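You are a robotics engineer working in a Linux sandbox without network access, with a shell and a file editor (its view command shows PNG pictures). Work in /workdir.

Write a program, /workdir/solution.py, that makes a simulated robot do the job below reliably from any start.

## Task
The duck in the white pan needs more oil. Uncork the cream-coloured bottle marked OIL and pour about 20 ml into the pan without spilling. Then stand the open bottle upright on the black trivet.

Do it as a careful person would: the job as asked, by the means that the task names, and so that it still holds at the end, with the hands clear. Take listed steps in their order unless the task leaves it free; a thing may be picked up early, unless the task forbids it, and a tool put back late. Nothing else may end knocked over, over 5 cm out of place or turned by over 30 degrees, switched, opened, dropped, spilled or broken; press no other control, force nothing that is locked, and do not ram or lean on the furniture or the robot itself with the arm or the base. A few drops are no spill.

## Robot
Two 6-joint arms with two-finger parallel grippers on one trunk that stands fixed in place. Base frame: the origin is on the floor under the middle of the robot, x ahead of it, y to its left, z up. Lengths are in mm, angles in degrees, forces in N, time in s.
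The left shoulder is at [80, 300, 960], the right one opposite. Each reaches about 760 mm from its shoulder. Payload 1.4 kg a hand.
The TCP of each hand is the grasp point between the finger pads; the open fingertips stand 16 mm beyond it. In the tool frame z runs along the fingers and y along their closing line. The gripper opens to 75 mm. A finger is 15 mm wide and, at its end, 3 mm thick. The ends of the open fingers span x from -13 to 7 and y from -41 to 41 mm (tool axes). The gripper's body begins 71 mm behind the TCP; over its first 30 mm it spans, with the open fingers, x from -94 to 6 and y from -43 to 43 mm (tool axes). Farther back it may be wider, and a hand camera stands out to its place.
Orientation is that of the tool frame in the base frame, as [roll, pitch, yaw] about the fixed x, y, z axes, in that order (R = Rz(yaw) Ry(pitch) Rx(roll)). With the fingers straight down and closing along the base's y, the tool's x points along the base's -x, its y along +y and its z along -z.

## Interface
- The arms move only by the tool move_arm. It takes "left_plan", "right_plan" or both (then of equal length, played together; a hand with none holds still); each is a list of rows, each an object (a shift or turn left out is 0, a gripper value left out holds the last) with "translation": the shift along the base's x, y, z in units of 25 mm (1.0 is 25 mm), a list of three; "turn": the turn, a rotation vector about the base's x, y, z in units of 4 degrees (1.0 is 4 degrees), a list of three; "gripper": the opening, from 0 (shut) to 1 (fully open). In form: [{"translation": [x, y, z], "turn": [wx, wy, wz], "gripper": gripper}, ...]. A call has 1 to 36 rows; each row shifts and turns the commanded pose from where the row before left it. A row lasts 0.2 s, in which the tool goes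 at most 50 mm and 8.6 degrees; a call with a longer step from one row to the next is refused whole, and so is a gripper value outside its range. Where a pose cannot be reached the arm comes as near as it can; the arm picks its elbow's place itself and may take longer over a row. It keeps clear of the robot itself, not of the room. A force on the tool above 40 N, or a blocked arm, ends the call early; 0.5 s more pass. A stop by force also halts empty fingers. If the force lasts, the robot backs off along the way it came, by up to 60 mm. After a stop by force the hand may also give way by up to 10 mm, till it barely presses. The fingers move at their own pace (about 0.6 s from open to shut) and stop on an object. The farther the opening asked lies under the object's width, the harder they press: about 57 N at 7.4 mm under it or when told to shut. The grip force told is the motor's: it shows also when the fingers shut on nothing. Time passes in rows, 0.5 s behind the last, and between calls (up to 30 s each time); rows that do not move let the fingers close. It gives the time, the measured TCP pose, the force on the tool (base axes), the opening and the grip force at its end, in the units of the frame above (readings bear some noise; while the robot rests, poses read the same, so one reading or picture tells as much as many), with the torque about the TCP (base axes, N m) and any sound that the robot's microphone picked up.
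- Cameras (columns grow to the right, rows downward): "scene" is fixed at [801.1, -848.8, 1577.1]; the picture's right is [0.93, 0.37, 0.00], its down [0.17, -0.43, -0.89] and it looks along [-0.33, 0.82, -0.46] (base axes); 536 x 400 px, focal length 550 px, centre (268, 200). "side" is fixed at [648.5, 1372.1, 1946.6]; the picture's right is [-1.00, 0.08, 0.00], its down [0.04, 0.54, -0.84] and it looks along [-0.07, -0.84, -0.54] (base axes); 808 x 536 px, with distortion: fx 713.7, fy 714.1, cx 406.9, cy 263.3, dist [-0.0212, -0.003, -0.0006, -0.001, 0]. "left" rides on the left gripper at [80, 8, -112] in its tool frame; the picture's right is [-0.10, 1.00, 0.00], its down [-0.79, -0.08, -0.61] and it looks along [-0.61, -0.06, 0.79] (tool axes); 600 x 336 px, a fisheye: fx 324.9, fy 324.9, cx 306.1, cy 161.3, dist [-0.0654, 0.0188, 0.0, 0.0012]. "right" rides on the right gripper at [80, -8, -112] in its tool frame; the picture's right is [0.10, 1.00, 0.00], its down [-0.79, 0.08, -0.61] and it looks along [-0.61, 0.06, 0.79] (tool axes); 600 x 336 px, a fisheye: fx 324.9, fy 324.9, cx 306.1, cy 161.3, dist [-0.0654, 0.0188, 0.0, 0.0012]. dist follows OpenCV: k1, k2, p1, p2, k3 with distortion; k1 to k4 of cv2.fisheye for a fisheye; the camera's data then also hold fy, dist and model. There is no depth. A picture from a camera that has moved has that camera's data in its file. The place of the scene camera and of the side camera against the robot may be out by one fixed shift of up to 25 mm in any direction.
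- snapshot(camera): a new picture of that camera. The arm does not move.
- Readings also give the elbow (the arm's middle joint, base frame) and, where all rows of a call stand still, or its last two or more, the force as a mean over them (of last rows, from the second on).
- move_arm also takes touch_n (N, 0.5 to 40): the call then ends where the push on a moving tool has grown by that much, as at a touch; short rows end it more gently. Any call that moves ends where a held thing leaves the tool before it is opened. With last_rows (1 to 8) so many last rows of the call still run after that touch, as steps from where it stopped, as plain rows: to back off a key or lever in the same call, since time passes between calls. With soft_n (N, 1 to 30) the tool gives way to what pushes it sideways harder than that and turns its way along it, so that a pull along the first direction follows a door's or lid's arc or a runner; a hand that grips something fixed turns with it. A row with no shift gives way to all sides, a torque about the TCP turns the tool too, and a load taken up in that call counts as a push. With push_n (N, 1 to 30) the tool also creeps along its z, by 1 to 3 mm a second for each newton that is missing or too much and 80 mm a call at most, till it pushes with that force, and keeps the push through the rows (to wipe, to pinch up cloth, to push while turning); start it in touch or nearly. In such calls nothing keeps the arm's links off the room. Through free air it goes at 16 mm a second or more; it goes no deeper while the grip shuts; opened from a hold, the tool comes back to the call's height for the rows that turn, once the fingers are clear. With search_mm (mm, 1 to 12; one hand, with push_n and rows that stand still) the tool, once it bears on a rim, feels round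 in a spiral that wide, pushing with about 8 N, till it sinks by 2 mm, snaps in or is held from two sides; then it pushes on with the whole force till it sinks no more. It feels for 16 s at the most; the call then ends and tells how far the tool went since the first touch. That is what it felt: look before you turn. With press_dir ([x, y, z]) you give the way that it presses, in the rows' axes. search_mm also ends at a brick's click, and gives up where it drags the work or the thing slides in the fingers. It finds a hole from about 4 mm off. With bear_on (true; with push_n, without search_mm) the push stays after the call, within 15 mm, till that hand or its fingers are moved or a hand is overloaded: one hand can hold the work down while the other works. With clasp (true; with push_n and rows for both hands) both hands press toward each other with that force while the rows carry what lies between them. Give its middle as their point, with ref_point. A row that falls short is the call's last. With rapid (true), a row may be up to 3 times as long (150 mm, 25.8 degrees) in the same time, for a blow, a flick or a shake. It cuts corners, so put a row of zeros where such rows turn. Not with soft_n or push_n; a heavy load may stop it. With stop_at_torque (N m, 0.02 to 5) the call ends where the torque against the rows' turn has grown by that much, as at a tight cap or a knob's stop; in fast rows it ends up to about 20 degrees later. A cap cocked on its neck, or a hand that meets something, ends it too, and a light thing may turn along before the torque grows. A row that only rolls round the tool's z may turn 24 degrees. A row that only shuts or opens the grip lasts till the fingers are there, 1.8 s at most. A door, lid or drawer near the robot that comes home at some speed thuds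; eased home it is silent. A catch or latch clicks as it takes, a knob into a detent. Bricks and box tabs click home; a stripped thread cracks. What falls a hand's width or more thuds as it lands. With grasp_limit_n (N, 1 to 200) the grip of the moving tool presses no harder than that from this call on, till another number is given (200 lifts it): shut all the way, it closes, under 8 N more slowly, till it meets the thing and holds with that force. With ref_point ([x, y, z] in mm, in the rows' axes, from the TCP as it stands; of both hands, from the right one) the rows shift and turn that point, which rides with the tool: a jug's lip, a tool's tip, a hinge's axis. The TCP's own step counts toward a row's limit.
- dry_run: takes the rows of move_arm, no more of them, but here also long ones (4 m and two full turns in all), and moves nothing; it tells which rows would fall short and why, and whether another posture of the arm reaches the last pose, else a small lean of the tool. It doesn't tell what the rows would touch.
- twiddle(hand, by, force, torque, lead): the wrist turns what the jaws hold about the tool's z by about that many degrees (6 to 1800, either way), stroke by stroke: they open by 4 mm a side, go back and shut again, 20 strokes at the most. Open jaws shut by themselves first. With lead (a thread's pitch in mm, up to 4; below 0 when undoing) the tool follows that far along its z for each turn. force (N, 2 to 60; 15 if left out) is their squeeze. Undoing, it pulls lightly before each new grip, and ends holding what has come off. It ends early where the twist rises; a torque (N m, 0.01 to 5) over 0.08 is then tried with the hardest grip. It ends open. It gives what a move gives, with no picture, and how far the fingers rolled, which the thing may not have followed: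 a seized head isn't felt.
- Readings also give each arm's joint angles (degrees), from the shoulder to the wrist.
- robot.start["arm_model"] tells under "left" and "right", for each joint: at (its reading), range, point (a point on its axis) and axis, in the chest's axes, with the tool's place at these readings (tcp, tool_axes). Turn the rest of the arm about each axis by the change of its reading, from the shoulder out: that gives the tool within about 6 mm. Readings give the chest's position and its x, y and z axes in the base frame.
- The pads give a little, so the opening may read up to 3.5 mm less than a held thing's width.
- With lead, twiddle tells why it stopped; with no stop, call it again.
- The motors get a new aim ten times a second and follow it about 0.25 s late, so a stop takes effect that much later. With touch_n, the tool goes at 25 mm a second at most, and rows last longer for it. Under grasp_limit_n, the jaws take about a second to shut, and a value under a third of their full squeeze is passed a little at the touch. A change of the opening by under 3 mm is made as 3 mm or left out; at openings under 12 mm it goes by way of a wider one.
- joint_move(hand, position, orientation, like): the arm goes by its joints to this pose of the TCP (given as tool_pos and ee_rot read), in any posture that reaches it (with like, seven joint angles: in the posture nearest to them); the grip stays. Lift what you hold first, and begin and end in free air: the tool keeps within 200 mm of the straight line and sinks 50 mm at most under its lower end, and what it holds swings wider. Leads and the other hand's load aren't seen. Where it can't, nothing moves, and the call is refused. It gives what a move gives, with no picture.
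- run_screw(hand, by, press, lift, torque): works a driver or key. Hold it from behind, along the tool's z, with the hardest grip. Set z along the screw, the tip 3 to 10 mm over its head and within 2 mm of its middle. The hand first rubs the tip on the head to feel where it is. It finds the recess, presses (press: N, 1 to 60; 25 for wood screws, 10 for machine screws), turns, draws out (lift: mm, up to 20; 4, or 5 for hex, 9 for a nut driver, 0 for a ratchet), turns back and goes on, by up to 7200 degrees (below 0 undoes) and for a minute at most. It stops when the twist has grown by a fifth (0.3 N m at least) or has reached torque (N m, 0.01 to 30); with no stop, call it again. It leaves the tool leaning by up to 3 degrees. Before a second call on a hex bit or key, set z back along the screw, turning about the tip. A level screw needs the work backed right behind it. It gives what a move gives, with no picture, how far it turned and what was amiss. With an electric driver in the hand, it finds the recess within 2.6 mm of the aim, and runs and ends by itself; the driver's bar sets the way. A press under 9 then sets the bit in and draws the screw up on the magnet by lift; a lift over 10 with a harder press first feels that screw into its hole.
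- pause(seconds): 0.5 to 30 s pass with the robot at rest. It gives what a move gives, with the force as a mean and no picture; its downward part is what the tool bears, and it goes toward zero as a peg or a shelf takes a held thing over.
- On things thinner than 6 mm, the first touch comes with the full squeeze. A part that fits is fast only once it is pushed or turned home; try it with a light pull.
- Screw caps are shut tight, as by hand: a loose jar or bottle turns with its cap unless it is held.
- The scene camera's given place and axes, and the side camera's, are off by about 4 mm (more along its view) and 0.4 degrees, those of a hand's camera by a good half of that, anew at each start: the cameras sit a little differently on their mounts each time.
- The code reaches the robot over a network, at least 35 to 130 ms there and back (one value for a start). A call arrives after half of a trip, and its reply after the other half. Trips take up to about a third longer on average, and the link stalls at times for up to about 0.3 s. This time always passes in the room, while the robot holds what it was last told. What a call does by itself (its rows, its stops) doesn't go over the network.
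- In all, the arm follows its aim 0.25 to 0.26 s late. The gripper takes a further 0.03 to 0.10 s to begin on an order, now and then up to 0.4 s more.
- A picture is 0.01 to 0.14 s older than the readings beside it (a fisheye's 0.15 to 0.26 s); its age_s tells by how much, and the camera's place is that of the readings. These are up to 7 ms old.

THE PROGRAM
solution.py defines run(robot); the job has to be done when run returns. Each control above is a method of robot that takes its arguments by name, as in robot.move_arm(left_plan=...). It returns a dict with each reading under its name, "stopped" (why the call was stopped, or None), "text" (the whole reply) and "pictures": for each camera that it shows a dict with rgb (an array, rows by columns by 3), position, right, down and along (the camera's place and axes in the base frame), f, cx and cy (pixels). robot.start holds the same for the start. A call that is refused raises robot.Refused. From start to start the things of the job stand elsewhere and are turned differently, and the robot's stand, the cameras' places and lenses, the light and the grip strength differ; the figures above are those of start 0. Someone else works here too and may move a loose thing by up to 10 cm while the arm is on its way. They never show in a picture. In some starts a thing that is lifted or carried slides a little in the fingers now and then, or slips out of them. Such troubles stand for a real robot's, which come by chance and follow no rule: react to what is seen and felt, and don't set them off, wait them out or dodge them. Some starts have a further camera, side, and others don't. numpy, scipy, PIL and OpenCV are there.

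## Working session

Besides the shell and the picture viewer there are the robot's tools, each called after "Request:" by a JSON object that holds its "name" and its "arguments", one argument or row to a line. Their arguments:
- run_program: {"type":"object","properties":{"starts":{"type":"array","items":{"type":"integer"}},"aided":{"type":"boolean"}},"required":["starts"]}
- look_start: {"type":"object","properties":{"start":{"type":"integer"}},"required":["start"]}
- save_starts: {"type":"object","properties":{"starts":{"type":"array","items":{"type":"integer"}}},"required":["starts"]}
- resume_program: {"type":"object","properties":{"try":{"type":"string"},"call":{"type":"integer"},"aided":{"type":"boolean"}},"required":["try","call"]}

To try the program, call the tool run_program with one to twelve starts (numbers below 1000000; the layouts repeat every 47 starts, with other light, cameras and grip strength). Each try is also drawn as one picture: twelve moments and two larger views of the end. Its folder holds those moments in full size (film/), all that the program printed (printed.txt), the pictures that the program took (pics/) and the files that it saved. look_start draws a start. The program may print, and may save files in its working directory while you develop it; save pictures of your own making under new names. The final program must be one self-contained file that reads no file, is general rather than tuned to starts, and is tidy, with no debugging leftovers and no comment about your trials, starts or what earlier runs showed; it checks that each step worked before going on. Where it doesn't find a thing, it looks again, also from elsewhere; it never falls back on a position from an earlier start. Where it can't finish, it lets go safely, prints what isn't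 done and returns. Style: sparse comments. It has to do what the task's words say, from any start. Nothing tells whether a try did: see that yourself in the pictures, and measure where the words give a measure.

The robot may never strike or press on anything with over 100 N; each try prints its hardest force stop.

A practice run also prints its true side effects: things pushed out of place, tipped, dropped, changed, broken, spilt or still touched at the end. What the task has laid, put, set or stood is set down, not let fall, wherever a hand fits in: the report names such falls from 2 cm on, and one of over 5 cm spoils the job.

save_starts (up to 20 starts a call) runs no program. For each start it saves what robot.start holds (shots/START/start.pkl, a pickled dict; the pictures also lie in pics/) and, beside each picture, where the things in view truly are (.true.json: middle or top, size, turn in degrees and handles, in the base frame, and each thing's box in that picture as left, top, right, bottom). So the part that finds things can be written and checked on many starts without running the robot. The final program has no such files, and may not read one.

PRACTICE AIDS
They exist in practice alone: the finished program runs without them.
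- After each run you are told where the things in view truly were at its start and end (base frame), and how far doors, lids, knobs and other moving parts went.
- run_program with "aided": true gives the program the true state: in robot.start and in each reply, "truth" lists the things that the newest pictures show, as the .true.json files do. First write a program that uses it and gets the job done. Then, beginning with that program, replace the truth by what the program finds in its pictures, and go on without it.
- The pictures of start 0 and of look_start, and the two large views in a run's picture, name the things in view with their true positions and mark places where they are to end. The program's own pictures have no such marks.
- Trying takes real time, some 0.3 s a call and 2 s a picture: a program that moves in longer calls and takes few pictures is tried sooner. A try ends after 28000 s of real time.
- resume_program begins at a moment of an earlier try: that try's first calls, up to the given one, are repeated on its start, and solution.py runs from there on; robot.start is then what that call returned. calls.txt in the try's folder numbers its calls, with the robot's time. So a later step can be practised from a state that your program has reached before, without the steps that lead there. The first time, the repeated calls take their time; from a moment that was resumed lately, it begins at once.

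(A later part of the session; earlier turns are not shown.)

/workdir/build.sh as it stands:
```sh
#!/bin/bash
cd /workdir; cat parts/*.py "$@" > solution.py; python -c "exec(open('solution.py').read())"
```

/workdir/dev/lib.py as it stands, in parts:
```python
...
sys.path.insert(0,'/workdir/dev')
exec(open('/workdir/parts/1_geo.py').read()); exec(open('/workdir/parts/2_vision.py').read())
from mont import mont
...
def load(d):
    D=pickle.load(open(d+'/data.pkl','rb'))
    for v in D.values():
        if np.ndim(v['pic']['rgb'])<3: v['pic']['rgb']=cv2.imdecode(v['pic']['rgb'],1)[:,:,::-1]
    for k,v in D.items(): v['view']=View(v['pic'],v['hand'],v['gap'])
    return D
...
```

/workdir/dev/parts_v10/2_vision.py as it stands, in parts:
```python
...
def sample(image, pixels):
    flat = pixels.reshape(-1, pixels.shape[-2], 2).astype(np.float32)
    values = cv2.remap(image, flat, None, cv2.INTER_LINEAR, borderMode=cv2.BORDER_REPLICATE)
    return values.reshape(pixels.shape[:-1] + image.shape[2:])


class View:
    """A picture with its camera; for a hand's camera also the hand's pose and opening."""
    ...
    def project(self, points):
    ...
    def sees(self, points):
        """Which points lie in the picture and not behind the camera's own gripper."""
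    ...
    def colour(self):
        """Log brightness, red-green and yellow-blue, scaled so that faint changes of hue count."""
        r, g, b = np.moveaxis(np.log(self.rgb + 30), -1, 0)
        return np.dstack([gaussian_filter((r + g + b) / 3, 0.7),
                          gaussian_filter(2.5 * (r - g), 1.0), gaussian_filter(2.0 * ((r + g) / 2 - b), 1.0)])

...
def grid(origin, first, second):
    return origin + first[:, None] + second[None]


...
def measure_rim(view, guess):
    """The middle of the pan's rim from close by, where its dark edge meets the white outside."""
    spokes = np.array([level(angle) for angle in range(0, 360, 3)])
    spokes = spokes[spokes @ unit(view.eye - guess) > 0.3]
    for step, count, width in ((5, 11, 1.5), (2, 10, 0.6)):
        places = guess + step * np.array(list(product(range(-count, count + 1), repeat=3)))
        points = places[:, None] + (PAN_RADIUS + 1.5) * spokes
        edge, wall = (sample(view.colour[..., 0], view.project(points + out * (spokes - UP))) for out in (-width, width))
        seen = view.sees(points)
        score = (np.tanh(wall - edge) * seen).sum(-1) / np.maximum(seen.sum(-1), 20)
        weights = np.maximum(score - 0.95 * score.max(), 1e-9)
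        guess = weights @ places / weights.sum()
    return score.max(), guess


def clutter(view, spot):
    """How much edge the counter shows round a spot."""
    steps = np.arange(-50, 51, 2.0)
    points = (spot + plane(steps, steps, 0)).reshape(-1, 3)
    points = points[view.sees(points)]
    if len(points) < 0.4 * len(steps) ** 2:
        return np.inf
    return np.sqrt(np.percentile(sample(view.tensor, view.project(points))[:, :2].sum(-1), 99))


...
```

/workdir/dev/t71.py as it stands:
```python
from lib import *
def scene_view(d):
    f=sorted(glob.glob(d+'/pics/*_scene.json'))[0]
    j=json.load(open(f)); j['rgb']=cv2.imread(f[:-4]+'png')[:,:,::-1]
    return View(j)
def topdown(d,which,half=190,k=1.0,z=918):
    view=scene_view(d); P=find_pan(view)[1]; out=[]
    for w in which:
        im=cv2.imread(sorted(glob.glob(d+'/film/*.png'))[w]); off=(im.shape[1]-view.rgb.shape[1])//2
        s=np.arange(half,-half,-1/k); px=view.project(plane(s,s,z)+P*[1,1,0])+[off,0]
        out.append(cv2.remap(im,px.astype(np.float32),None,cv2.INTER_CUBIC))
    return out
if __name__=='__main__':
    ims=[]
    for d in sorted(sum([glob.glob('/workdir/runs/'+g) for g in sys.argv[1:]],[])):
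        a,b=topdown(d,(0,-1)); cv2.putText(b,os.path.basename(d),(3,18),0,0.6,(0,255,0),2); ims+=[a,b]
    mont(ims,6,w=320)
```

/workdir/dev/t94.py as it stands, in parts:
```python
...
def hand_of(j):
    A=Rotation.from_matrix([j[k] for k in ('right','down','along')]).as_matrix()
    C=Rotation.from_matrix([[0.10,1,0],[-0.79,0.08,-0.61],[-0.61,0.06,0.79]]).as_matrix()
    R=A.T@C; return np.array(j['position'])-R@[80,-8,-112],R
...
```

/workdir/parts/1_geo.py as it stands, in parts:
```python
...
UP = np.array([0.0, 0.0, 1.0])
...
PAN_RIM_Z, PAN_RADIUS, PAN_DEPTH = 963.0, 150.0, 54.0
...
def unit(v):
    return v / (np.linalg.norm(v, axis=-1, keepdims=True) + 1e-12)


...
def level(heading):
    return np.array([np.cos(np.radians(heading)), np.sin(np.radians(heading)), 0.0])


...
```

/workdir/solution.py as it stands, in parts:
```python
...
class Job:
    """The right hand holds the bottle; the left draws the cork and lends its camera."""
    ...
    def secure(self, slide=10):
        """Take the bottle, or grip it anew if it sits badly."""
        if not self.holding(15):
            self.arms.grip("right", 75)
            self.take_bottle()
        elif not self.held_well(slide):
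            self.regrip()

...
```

View /workdir/dev/v.png

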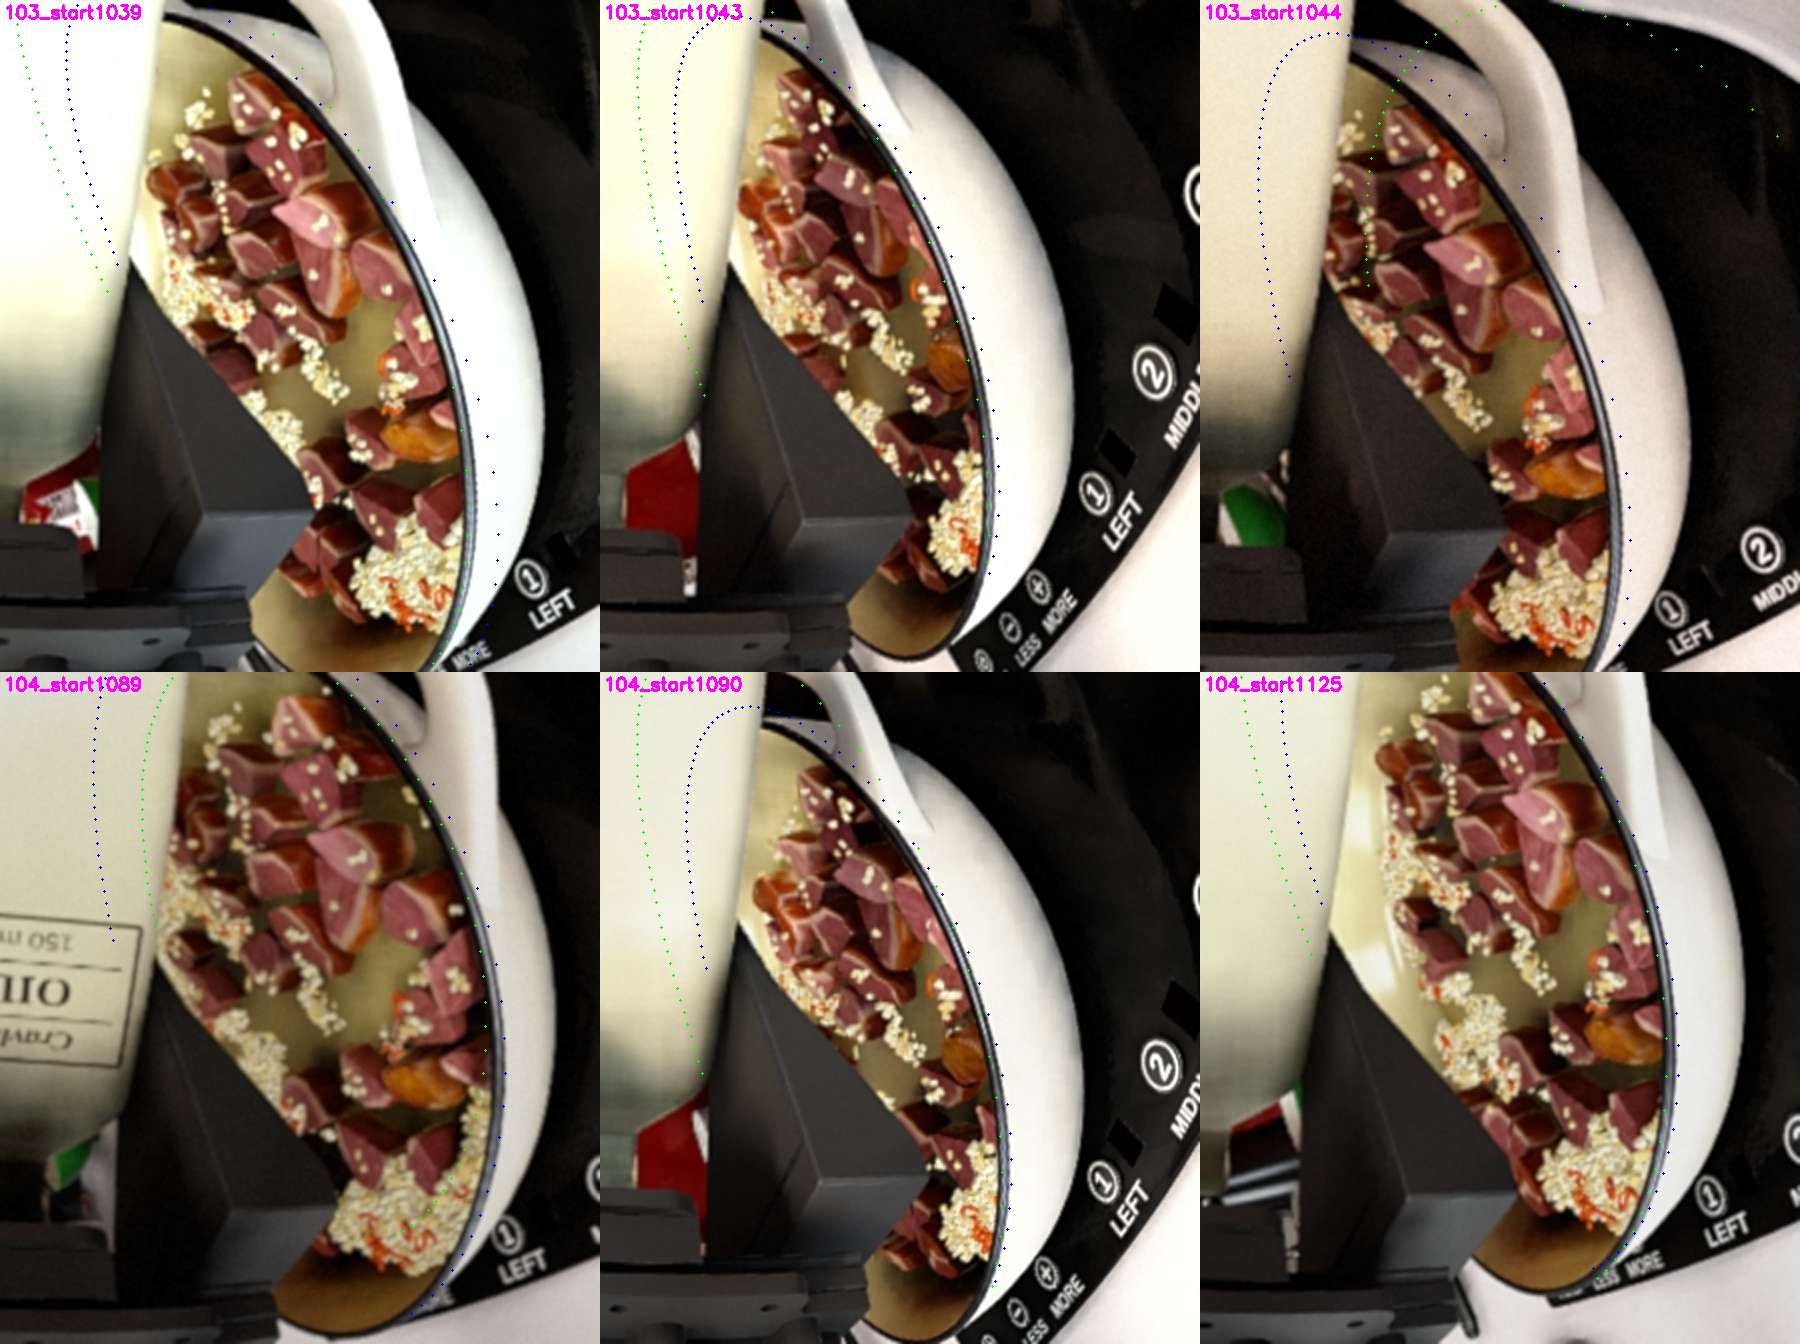

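```bash
cd /workdir/dev; cat > t98.py <<'EOF'
from t96 import *
from multiprocessing import Pool
for kw in [dict(stages=((7,8,5),(3.5,7,2.5),(1.5,8,0.8))),dict(stages=((7,8,5),(3.5,7,2.5),(1.5,8,0.8)),frac=0.9),dict(stages=((6,9,4),(3,8,1.5)),frac=0.9),dict(stages=((6,9,4),(3,8,1.5),(1.5,8,0.6)),frac=0.9),dict(stages=((6,9,4),(3,8,2)),frac=0.93,lim=0.1)]:
    with Pool(2) as p: E=np.array(p.map(one,[(r,kw) for r in R]))
    n=np.linalg.norm(E[...,:3],axis=-1)
    print(kw,'mean',E[...,:3].mean((0,1)),'rms %.1f'%np.sqrt((n**2).mean()),'p90 %.1f max %.1f'%(np.percentile(n,90),n.max()),'score min %.2f'%E[...,3].min(),[ (r['d'][-4:],int(x)) for r,x in zip(R,n.max(1)) if x>20],flush=True)
EOF
time python t98.py
```

```text
{'stages': ((7, 8, 5), (3.5, 7, 2.5), (1.5, 8, 0.8))} mean [ 1.7 -5.8  2.8] rms 26.1 p90 45.7 max 76.3 score min 0.24 [('1027', 32), ('1039', 30), ('1041', 66), ('1043', 44), ('1044', 36), ('1088', 50), ('1089', 76), ('1090', 45), ('1121', 45)]
{'stages': ((7, 8, 5), (3.5, 7, 2.5), (1.5, 8, 0.8)), 'frac': 0.9} mean [ 0.9 -4.9  2.8] rms 24.9 p90 45.1 max 75.2 score min 0.29 [('1027', 32), ('1039', 27), ('1041', 65), ('1043', 37), ('1044', 32), ('1088', 48), ('1089', 75), ('1090', 45), ('1121', 41)]
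{'stages': ((6, 9, 4), (3, 8, 1.5)), 'frac': 0.9} mean [ 1.3 -0.6 -1. ] rms 21.8 p90 34.8 max 76.4 score min 0.36 [('1026', 22), ('1039', 24), ('1041', 62), ('1043', 31), ('1089', 76), ('1090', 44)]
{'stages': ((6, 9, 4), (3, 8, 1.5), (1.5, 8, 0.6)), 'frac': 0.9} mean [ 0.9 -2.2  1.5] rms 22.0 p90 41.2 max 70.9 score min 0.25 [('1039', 28), ('1041', 66), ('1043', 37), ('1089', 70), ('1090', 45), ('1125', 25)]
{'stages': ((6, 9, 4), (3, 8, 2)), 'frac': 0.93, 'lim': 0.1} mean [ 2.3 -9.   3.4] rms 29.6 p90 51.7 max 68.4 score min 0.36 [('1026', 22), ('1027', 43), ('1039', 33), ('1041', 68), ('1042', 22), ('1043', 45), ('1044', 40), ('1088', 54), ('1089', 68), ('1090', 51), ('1121', 51), ('1125', 21)]
real	1m38.669s
user	2m47.468s
sys	0m24.738s
```

```bash
cd /workdir/dev; cat > t99.py <<'EOF'
from lib import *
from t94 import hand_of
R=pickle.load(open('rims.pkl','rb'))
def est(view,guess,top=60,doubt=1e9,frac=0.93,lim=0.3,w=(1.5,0.6),step=5,count=9,dz=1):
    spokes = np.array([level(angle) for angle in range(0, 360, 3)])
    spokes = spokes[spokes @ unit(view.eye - guess) > lim]
    best=guess[None]
    for step, count, width in ((step, count, w[0]), (step/4, 2, w[1])):
        places = (best[:,None] + step * np.array(list(product(range(-count, count + 1), repeat=3)))).reshape(-1,3)
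        points = places[:, None] + (PAN_RADIUS + 1.5) * spokes
        edge, wall = (sample(view.colour[..., 0], view.project(points + out * (spokes - UP))) for out in (-width, width))
        seen = view.sees(points)
        score = (np.tanh(wall - edge) * seen).sum(-1) / np.maximum(seen.sum(-1), 20)
        score-= (((places-guess)*[1,1,dz])**2).sum(1)/doubt**2
        best=places[np.argsort(-score)[:top]]
    weights = np.maximum(score - frac * score.max(), 1e-9)
    return score.max(), weights @ places / weights.sum()
def one(a):
    r,kw=a; view=View(r['j'],hand_of(r['j']),r['gap']); rng=np.random.default_rng(int(r['d'][-4:])); E=[]
    for i in range(4):
        g=r['ideal']+rng.normal(0,[15,15,10]); s,p=est(view,g,**kw); E.append(np.r_[p-r['ideal'],s])
    return np.array(E)
if __name__=='__main__':
    from multiprocessing import Pool
    for kw in eval(sys.argv[1]):
        with Pool(2) as p: E=np.array(p.map(one,[(r,kw) for r in R]))
        n=np.linalg.norm(E[...,:3],axis=-1)
        print(kw,'mean',E[...,:3].mean((0,1)),'rms %.1f'%np.sqrt((n**2).mean()),'p90 %.1f max %.1f'%(np.percentile(n,90),n.max()),'score min %.2f'%E[...,3].min(),[ (r['d'][-4:],int(x)) for r,x in zip(R,n.max(1)) if x>20],flush=True)
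EOF
time python t99.py "[{},dict(doubt=200),dict(doubt=130),dict(doubt=160,dz=1.5),dict(doubt=160,dz=1.5,frac=0.85),dict(doubt=160,dz=1.5,lim=0.1),dict(doubt=160,dz=1.5,top=120),dict(doubt=160,dz=1.5,w=(1.5,1))]"
```

```text
{} mean [ 0.2 -0.6  1.6] rms 11.7 p90 17.5 max 27.4 score min 0.46 [('1039', 27), ('1125', 26)]
{'doubt': 200} mean [ 0.3 -0.5  1.5] rms 11.0 p90 16.4 max 27.0 score min 0.43 [('1039', 27), ('1125', 26)]
{'doubt': 130} mean [ 0.2 -0.4  1.5] rms 10.5 p90 16.6 max 26.5 score min 0.34 [('1039', 26), ('1125', 26)]
{'doubt': 160, 'dz': 1.5} mean [ 0.2 -0.4  1.5] rms 10.3 p90 16.5 max 26.4 score min 0.39 [('1039', 26), ('1125', 25)]
{'doubt': 160, 'dz': 1.5, 'frac': 0.85} mean [-0.  -0.6  1.7] rms 9.8 p90 15.1 max 24.2 score min 0.39 [('1039', 24), ('1125', 24)]
{'doubt': 160, 'dz': 1.5, 'lim': 0.1} mean [ 0.1 -1.5  2.4] rms 10.8 p90 16.3 max 26.5 score min 0.34 [('1039', 26), ('1125', 25)]
{'doubt': 160, 'dz': 1.5, 'top': 120} mean [ 0.2 -0.5  1.5] rms 10.4 p90 16.7 max 26.4 score min 0.39 [('1039', 26), ('1125', 25)]
{'doubt': 160, 'dz': 1.5, 'w': (1.5, 1)} mean [-0.1 -0.1  0.6] rms 10.3 p90 17.0 max 24.4 score min 0.48 [('1033', 24), ('1039', 21)]
real	2m58.010s
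user	5m12.801s
sys	0m33.417s
```

```bash
cd /workdir/dev; time python t99.py "[dict(frac=0.85,w=(1.5,1)),dict(frac=0.85,w=(1.5,1),doubt=200),dict(frac=0.8,w=(1.5,0.8),count=11),dict(frac=0.85,w=(1.5,0.8),count=11,doubt=200)]"
```

```text
{'frac': 0.85, 'w': (1.5, 1)} mean [-0.8 -1.2  1.5] rms 11.0 p90 19.5 max 23.0 score min 0.50 [('1033', 21), ('1039', 23), ('1125', 21)]
{'frac': 0.85, 'w': (1.5, 1), 'doubt': 200} mean [-0.5 -0.6  1. ] rms 10.3 p90 18.3 max 22.4 score min 0.49 [('1033', 22), ('1039', 21), ('1043', 20)]
{'frac': 0.8, 'w': (1.5, 0.8), 'count': 11} mean [-1.6 -1.5  2.3] rms 11.1 p90 18.2 max 22.5 score min 0.48 [('1039', 22), ('1041', 22)]
{'frac': 0.85, 'w': (1.5, 0.8), 'count': 11, 'doubt': 200} mean [-0.5 -0.2  1.1] rms 10.1 p90 17.1 max 21.3 score min 0.47 [('1033', 20), ('1039', 21), ('1041', 20)]
real	1m40.180s
user	2m56.758s
sys	0m17.121s
```

```bash
cd /workdir; cp -r parts dev/parts_v11; python - <<'EOF'
s=open('parts/2_vision.py').read()
a=s.index("    for step, count, width in ((5, 11, 1.5), (2, 10, 0.6)):"); b=s.index("def clutter")
s=s[:a]+'''    best = guess[None]
    for step, count, width in ((5, 11, 1.5), (1.25, 2, 0.8)):
        places = grid(0, best, step * np.array(list(product(range(-count, count + 1), repeat=3)))).reshape(-1, 3)
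        points = places[:, None] + (PAN_RADIUS + 1.5) * spokes
        edge, wall = (sample(view.colour[..., 0], view.project(points + out * (spokes - UP))) for out in (-width, width))
        seen = view.sees(points)
        doubt = (np.linalg.norm(places - guess, axis=1) / 200) ** 2
        score = (np.tanh(wall - edge) * seen).sum(-1) / np.maximum(seen.sum(-1), 20) - doubt
        best = places[np.argsort(-score)[:60]]
    weights = np.maximum(score - 0.85 * score.max(), 1e-9)
    return score.max(), weights @ places / weights.sum()


'''+s[b:]
open('parts/2_vision.py','w').write(s)
EOF
cd dev; python - <<'EOF'
from lib import *
from t94 import hand_of
R=pickle.load(open('rims.pkl','rb'))
for r in R:
    view=View(r['j'],hand_of(r['j']),r['gap']); t=time.time(); s,p=measure_rim(view,r['scene']+12*UP)
    print(r['d'],'guess err',r['scene']+12*UP-r['ideal'],'new',p-r['ideal'],'live',r['live']-r['ideal'],'%.2f %.1fs'%(s,time.time()-t))
EOF
```

```text
103_start1026 guess err [ 10.5  16.5 -19.1] new [  3.9   9.  -11.3] live [  6.4   9.9 -11. ] 0.67 0.6s
103_start1027 guess err [13.3 -9.4 -4.4] new [ 4.5  7.  -2.7] live [ 4.7  6.7 -4.6] 0.50 0.6s
103_start1031 guess err [  0.6 -31.8  13.4] new [ 3.8 -5.2  0.6] live [ 4.8  6.4 -7.5] 0.55 0.6s
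103_start1033 guess err [-11.9  20.7  17.2] new [ -1.2 -13.3   6.1] live [ -1.2 -11.4   4.1] 0.55 0.5s
103_start1036 guess err [-7.3 -4.   6.6] new [-2.3 -4.7  5.6] live [-1.9 -6.3  5.3] 0.65 0.5s
103_start1038 guess err [-5.1 12.8  4. ] new [ 1.7  7.2 -3.9] live [-2.  -3.3  6.2] 0.64 0.5s
103_start1039 guess err [20.6  0.5 -4.9] new [ 11.3 -12.2   5.4] live [  9.3 -14.7   5.4] 0.52 0.5s
103_start1040 guess err [ 6.4 17.8 -7.7] new [-0.6 -0.1 -2.1] live [ 2.2  3.3 -0.9] 0.63 0.6s
103_start1041 guess err [ 21.6 -12.4  -4.3] new [-15.2  -7.1   9.6] live [-2.9 -3.3  7.9] 0.53 0.5s
103_start1042 guess err [-8.7 20.9 -5.5] new [-0.9  4.4 -1.5] live [ 1.4 10.8 -6.5] 0.69 0.6s
103_start1043 guess err [-18.7   2.5   8.9] new [-2.8 -1.5  4.4] live [ 0.1  4.4 -3.6] 0.51 0.6s
103_start1044 guess err [ 16.2  -2.6 -19.8] new [ 2.3  7.8 -1.2] live [ 1.8  7.  -1.4] 0.50 0.6s
104_start1085 guess err [ -2.7 -28.4   1.9] new [-12.4  -0.6   3.2] live [-3.9  1.3  1.3] 0.63 0.6s
104_start1088 guess err [22.7 -5.3 -3.2] new [-7.9 -4.5  7.9] live [-7.9 -4.7 11.7] 0.57 0.6s
104_start1089 guess err [ 3.3 -3.6 -2.7] new [-1.1  7.  -2.9] live [1.7 5.  0.9] 0.60 0.6s
104_start1090 guess err [-32.7  -1.5   7.5] new [ -6.3 -12.   10.4] live [-18.6 -31.1  24.6] 0.51 0.6s
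104_start1096 guess err [19.8 12.7 -9.9] new [ 4.9  3.1 -1.1] live [ 8.1  3.  -0. ] 0.56 0.6s
104_start1100 guess err [-0.4 -5.1  1.8] new [ 1.2  3.5 -2.9] live [-0.6 -3.1  4.2] 0.67 0.6s
104_start1106 guess err [17.9 -4.2 -6.4] new [ 4.4  0.9 -3.4] live [ 5.8  2.3 -2.4] 0.59 0.6s
104_start1109 guess err [-2.  -4.8  5.1] new [-1.4  9.2 -4.3] live [-0.1  9.7 -7.1] 0.67 0.6s
104_start1110 guess err [-21.2 -18.9  10.2] new [-2.3 -3.6  5.7] live [ 2.1 -5.5  3.5] 0.65 0.6s
104_start1112 guess err [19.  23.3 -4.4] new [ 2.6 -0.4 -0.6] live [ 4.5 -0.1  3.9] 0.59 0.6s
104_start1121 guess err [23.  -4.2 -3.8] new [-0.8 -2.1  1.5] live [ 4.9  5.  -1.6] 0.55 0.6s
104_start1125 guess err [-17.3   0.1  15.3] new [ -1.  -14.   12.7] live [ -1.8 -22.7  19.5] 0.63 0.6s
```

```bash
cd /workdir; cat dev/dump2.py; cat dev/p_dump.py; cat dev/t77.py; cat runs/101_start1016/printed.txt
```

```text
# ---- development only: empty the bottle on the counter, to measure what was left
def dump(self):
    arms=self.arms; robot=arms.robot
    def axes(): return arms.pose('right')[1]
    def move(shift=(0,0,0),turn=(0,0,0),n=2):
        row={'translation':(np.array(shift)/25/n).tolist(),'turn':(np.array(turn)/4/n).tolist()}
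        arms.reading=x=robot.move_arm(right_plan=[row]*n+[{'translation':[0,0,0]}])
        if x['stopped']: print(x['stopped'])
    p=lambda:arms.pose('right')[0]
    move((0,0,max(0,1130-p()[2])),n=3)
    move(np.array([500,-230,1120])-p(),n=12)
    move(turn=-85*axes()[:,2],n=14); move((0,0,1010-p()[2]),n=5)
    for i in range(3): move(turn=-15*axes()[:,2],n=8)
    arms.wait(7); print('gap',arms.gap('right'),'grip %.0f'%inverse(self.held)[0][2],'dumped at %.0f'%self.tilt(),'tilts',np.round(TILTS[-4:],2))
    move((0,0,100),n=4); move(turn=130*axes()[:,2],n=20)
TILTS=[]
_roll=Job.roll
def roll(self,angle):
    _roll(self,angle); TILTS.append(self.tilt())
Job.roll=roll
Job.stand_on_trivet=dump
import numpy as np
from scipy.spatial.transform import Rotation as Ro
def run(robot):
    S={'x':robot.start}
    def axes(): return Ro.from_euler('xyz',S['x']['right_ee_rot'],degrees=True).as_matrix()
    def move(shift=(0,0,0),turn=(0,0,0),n=2):
        row={'translation':(np.array(shift)/25/n).tolist(),'turn':(np.array(turn)/4/n).tolist()}
        S['x']=x=robot.move_arm(right_plan=[row]*n+[{'translation':[0,0,0]}])
        if x['stopped']: print(x['stopped'])
    p=lambda:np.array(S['x']['right_tool_pos'])
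    move((0,0,max(0,1130-p()[2])),n=3)
    move(np.array([500,-230,1120])-p(),n=12)
    move(turn=-85*axes()[:,2],n=14); move((0,0,1010-p()[2]),n=5)
    for i in range(3): move(turn=-15*axes()[:,2],n=8)
    S['x']=robot.pause(seconds=7); print(S['x']['right_finger_gap'],p())
    move((0,0,100),n=4); move(turn=130*axes()[:,2],n=20)
import sys,glob,os
for d in sorted(sum([glob.glob('/workdir/runs/'+g) for g in sys.argv[1:]],[])):
    C=[l.split() for l in open(d+'/calls.txt') if l[0].isdigit()]; K=''.join(c[3][0] for c in C)
    p=K.rindex('p'); f=K.index('sssssmsssssm'); before=[i for i in range(f) if K[i]=='m'][-5]
    print(os.path.basename(d),'before',C[before][0],K[before-6:f+1],'after',C[p+1][0],'steps',K[f:p].count('m'))
gap 48.5 grip 93 dumped at 109 tilts [85.78 86.24 86.94 91.23]
```

```bash
cd /workdir; ls dev | tr '\n' ' '; for r in 092 093 094 095 096 097 098 099 100 101; do d=$(ls -d runs/${r}_* | head -1); echo "$r: $(ls -d runs/${r}_* | sed 's/.*start//' | tr '\n' ' ') | $(wc -l < $d/solution.py) | $(grep -c 'def dump' $d/solution.py) | $(tail -1 $d/solution.py)"; done; grep -o '"name": "oil bottle"[^}]*}' start0/pics/*.true.json 2>/dev/null | head -2; ls runs/101_start1016
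```

```text
base.py bott.png cam.py corked.pkl counter.py crops.pkl ducks.pkl dump.py dump2.py exp.py exp.sh exp1.py exp2.py fits.py fl.py fs.py hazard.py held.pkl held2.pkl held_set.py kin.py layouts.npy lib.py mkc.py mkh.py mkp.py mkprobe.py mkw.py mont.py nopour.py onset.py opt.py p_dump.py p_onset.py p_pull.py parts_v1 parts_v10 parts_v11 parts_v2 parts_v3 parts_v4 parts_v5 parts_v6 parts_v7 parts_v8 parts_v9 pc pour.sh probe.py quick.py rim.py rims.pkl rp scan.py scan2.py scene0.png scene1.png sets.pkl show.py side0.png skew.py solution_036.py solution_059.py solution_077.py solution_101.py stress.py stress2.py sum.sh t1.py t10.py t11.py t12.py t13.py t14.py t15.py t16.py t17.py t18.py t19.py t2.py t20.py t21.py t22.py t23.pkl t23.py t24.py t25.py t26.py t27.py t28.py t29.pkl t29.py t3.py t30.py t31.py t32.py t33.py t34.py t35.py t36.py t37.py t38.pkl t38.py t39.py t4.py t40.py t41.py t42.py t43.py t44.py t45.py t46.py t47.py t48.py t49.py t5.py t50.py t51.py t52.py t53.py t54.py t55.py t56.py t57.py t58.py t59.py t6.py t60.py t61.py t62.py t63.py t64.py t65.py t66.py t67.pkl t67.py t68.py t69.py t7.py t70.py t71.py t72.py t73.py t74.py t75.py t76.py t77.py t8.py t80.py t81.py t82.py t83.py t84.py t85.py t86.py t87.py t88.py t89.pkl t89.py t9.py t90.py t91.pkl t91.py t92.py t93.py t94.py t95.py t96.py t97.py t98.py t99.py table.py trace.py uncork_only.py v.png v1.png v_prev.png watch z.py z2.py 092: 1022  | 16 | 0 |     move((0,0,100),n=4); move(turn=130*axes()[:,2],n=20)
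093: 1022  | 16 | 0 |     move((0,0,100),n=4); move(turn=130*axes()[:,2],n=20)
094: 1023  | 16 | 0 |     move((0,0,100),n=4); move(turn=130*axes()[:,2],n=20)
095: 1023  | 16 | 0 |     move((0,0,100),n=4); move(turn=130*axes()[:,2],n=20)
096: 1024  | 16 | 0 |     move((0,0,100),n=4); move(turn=130*axes()[:,2],n=20)
097: 1024  | 16 | 0 |     move((0,0,100),n=4); move(turn=130*axes()[:,2],n=20)
098: 1025  | 16 | 0 |     move((0,0,100),n=4); move(turn=130*axes()[:,2],n=20)
099: 1025  | 16 | 0 |     move((0,0,100),n=4); move(turn=130*axes()[:,2],n=20)
100: 1016 1017 1018 1019 1020 1021 1022 1023 1024 1025  | 1166 | 1 | Job.stand_on_trivet=dump
101: 1016 1017 1018 1019 1020 1021 1022 1023 1024 1025  | 1165 | 1 | Job.stand_on_trivet=dump
calls.txt
film
film.png
pics
printed.txt
solution.py
```

```bash
cd /workdir; cat dev/nopour.py; cat > dev/total.py <<'EOF'
Job.pour=lambda self: self.secure()
EOF
./build.sh dev/dump2.py; tail -5 solution.py
```

```text
Job.pour=lambda self: None
_roll=Job.roll
def roll(self,angle):
    _roll(self,angle); TILTS.append(self.tilt())
Job.roll=roll
Job.stand_on_trivet=dump
```

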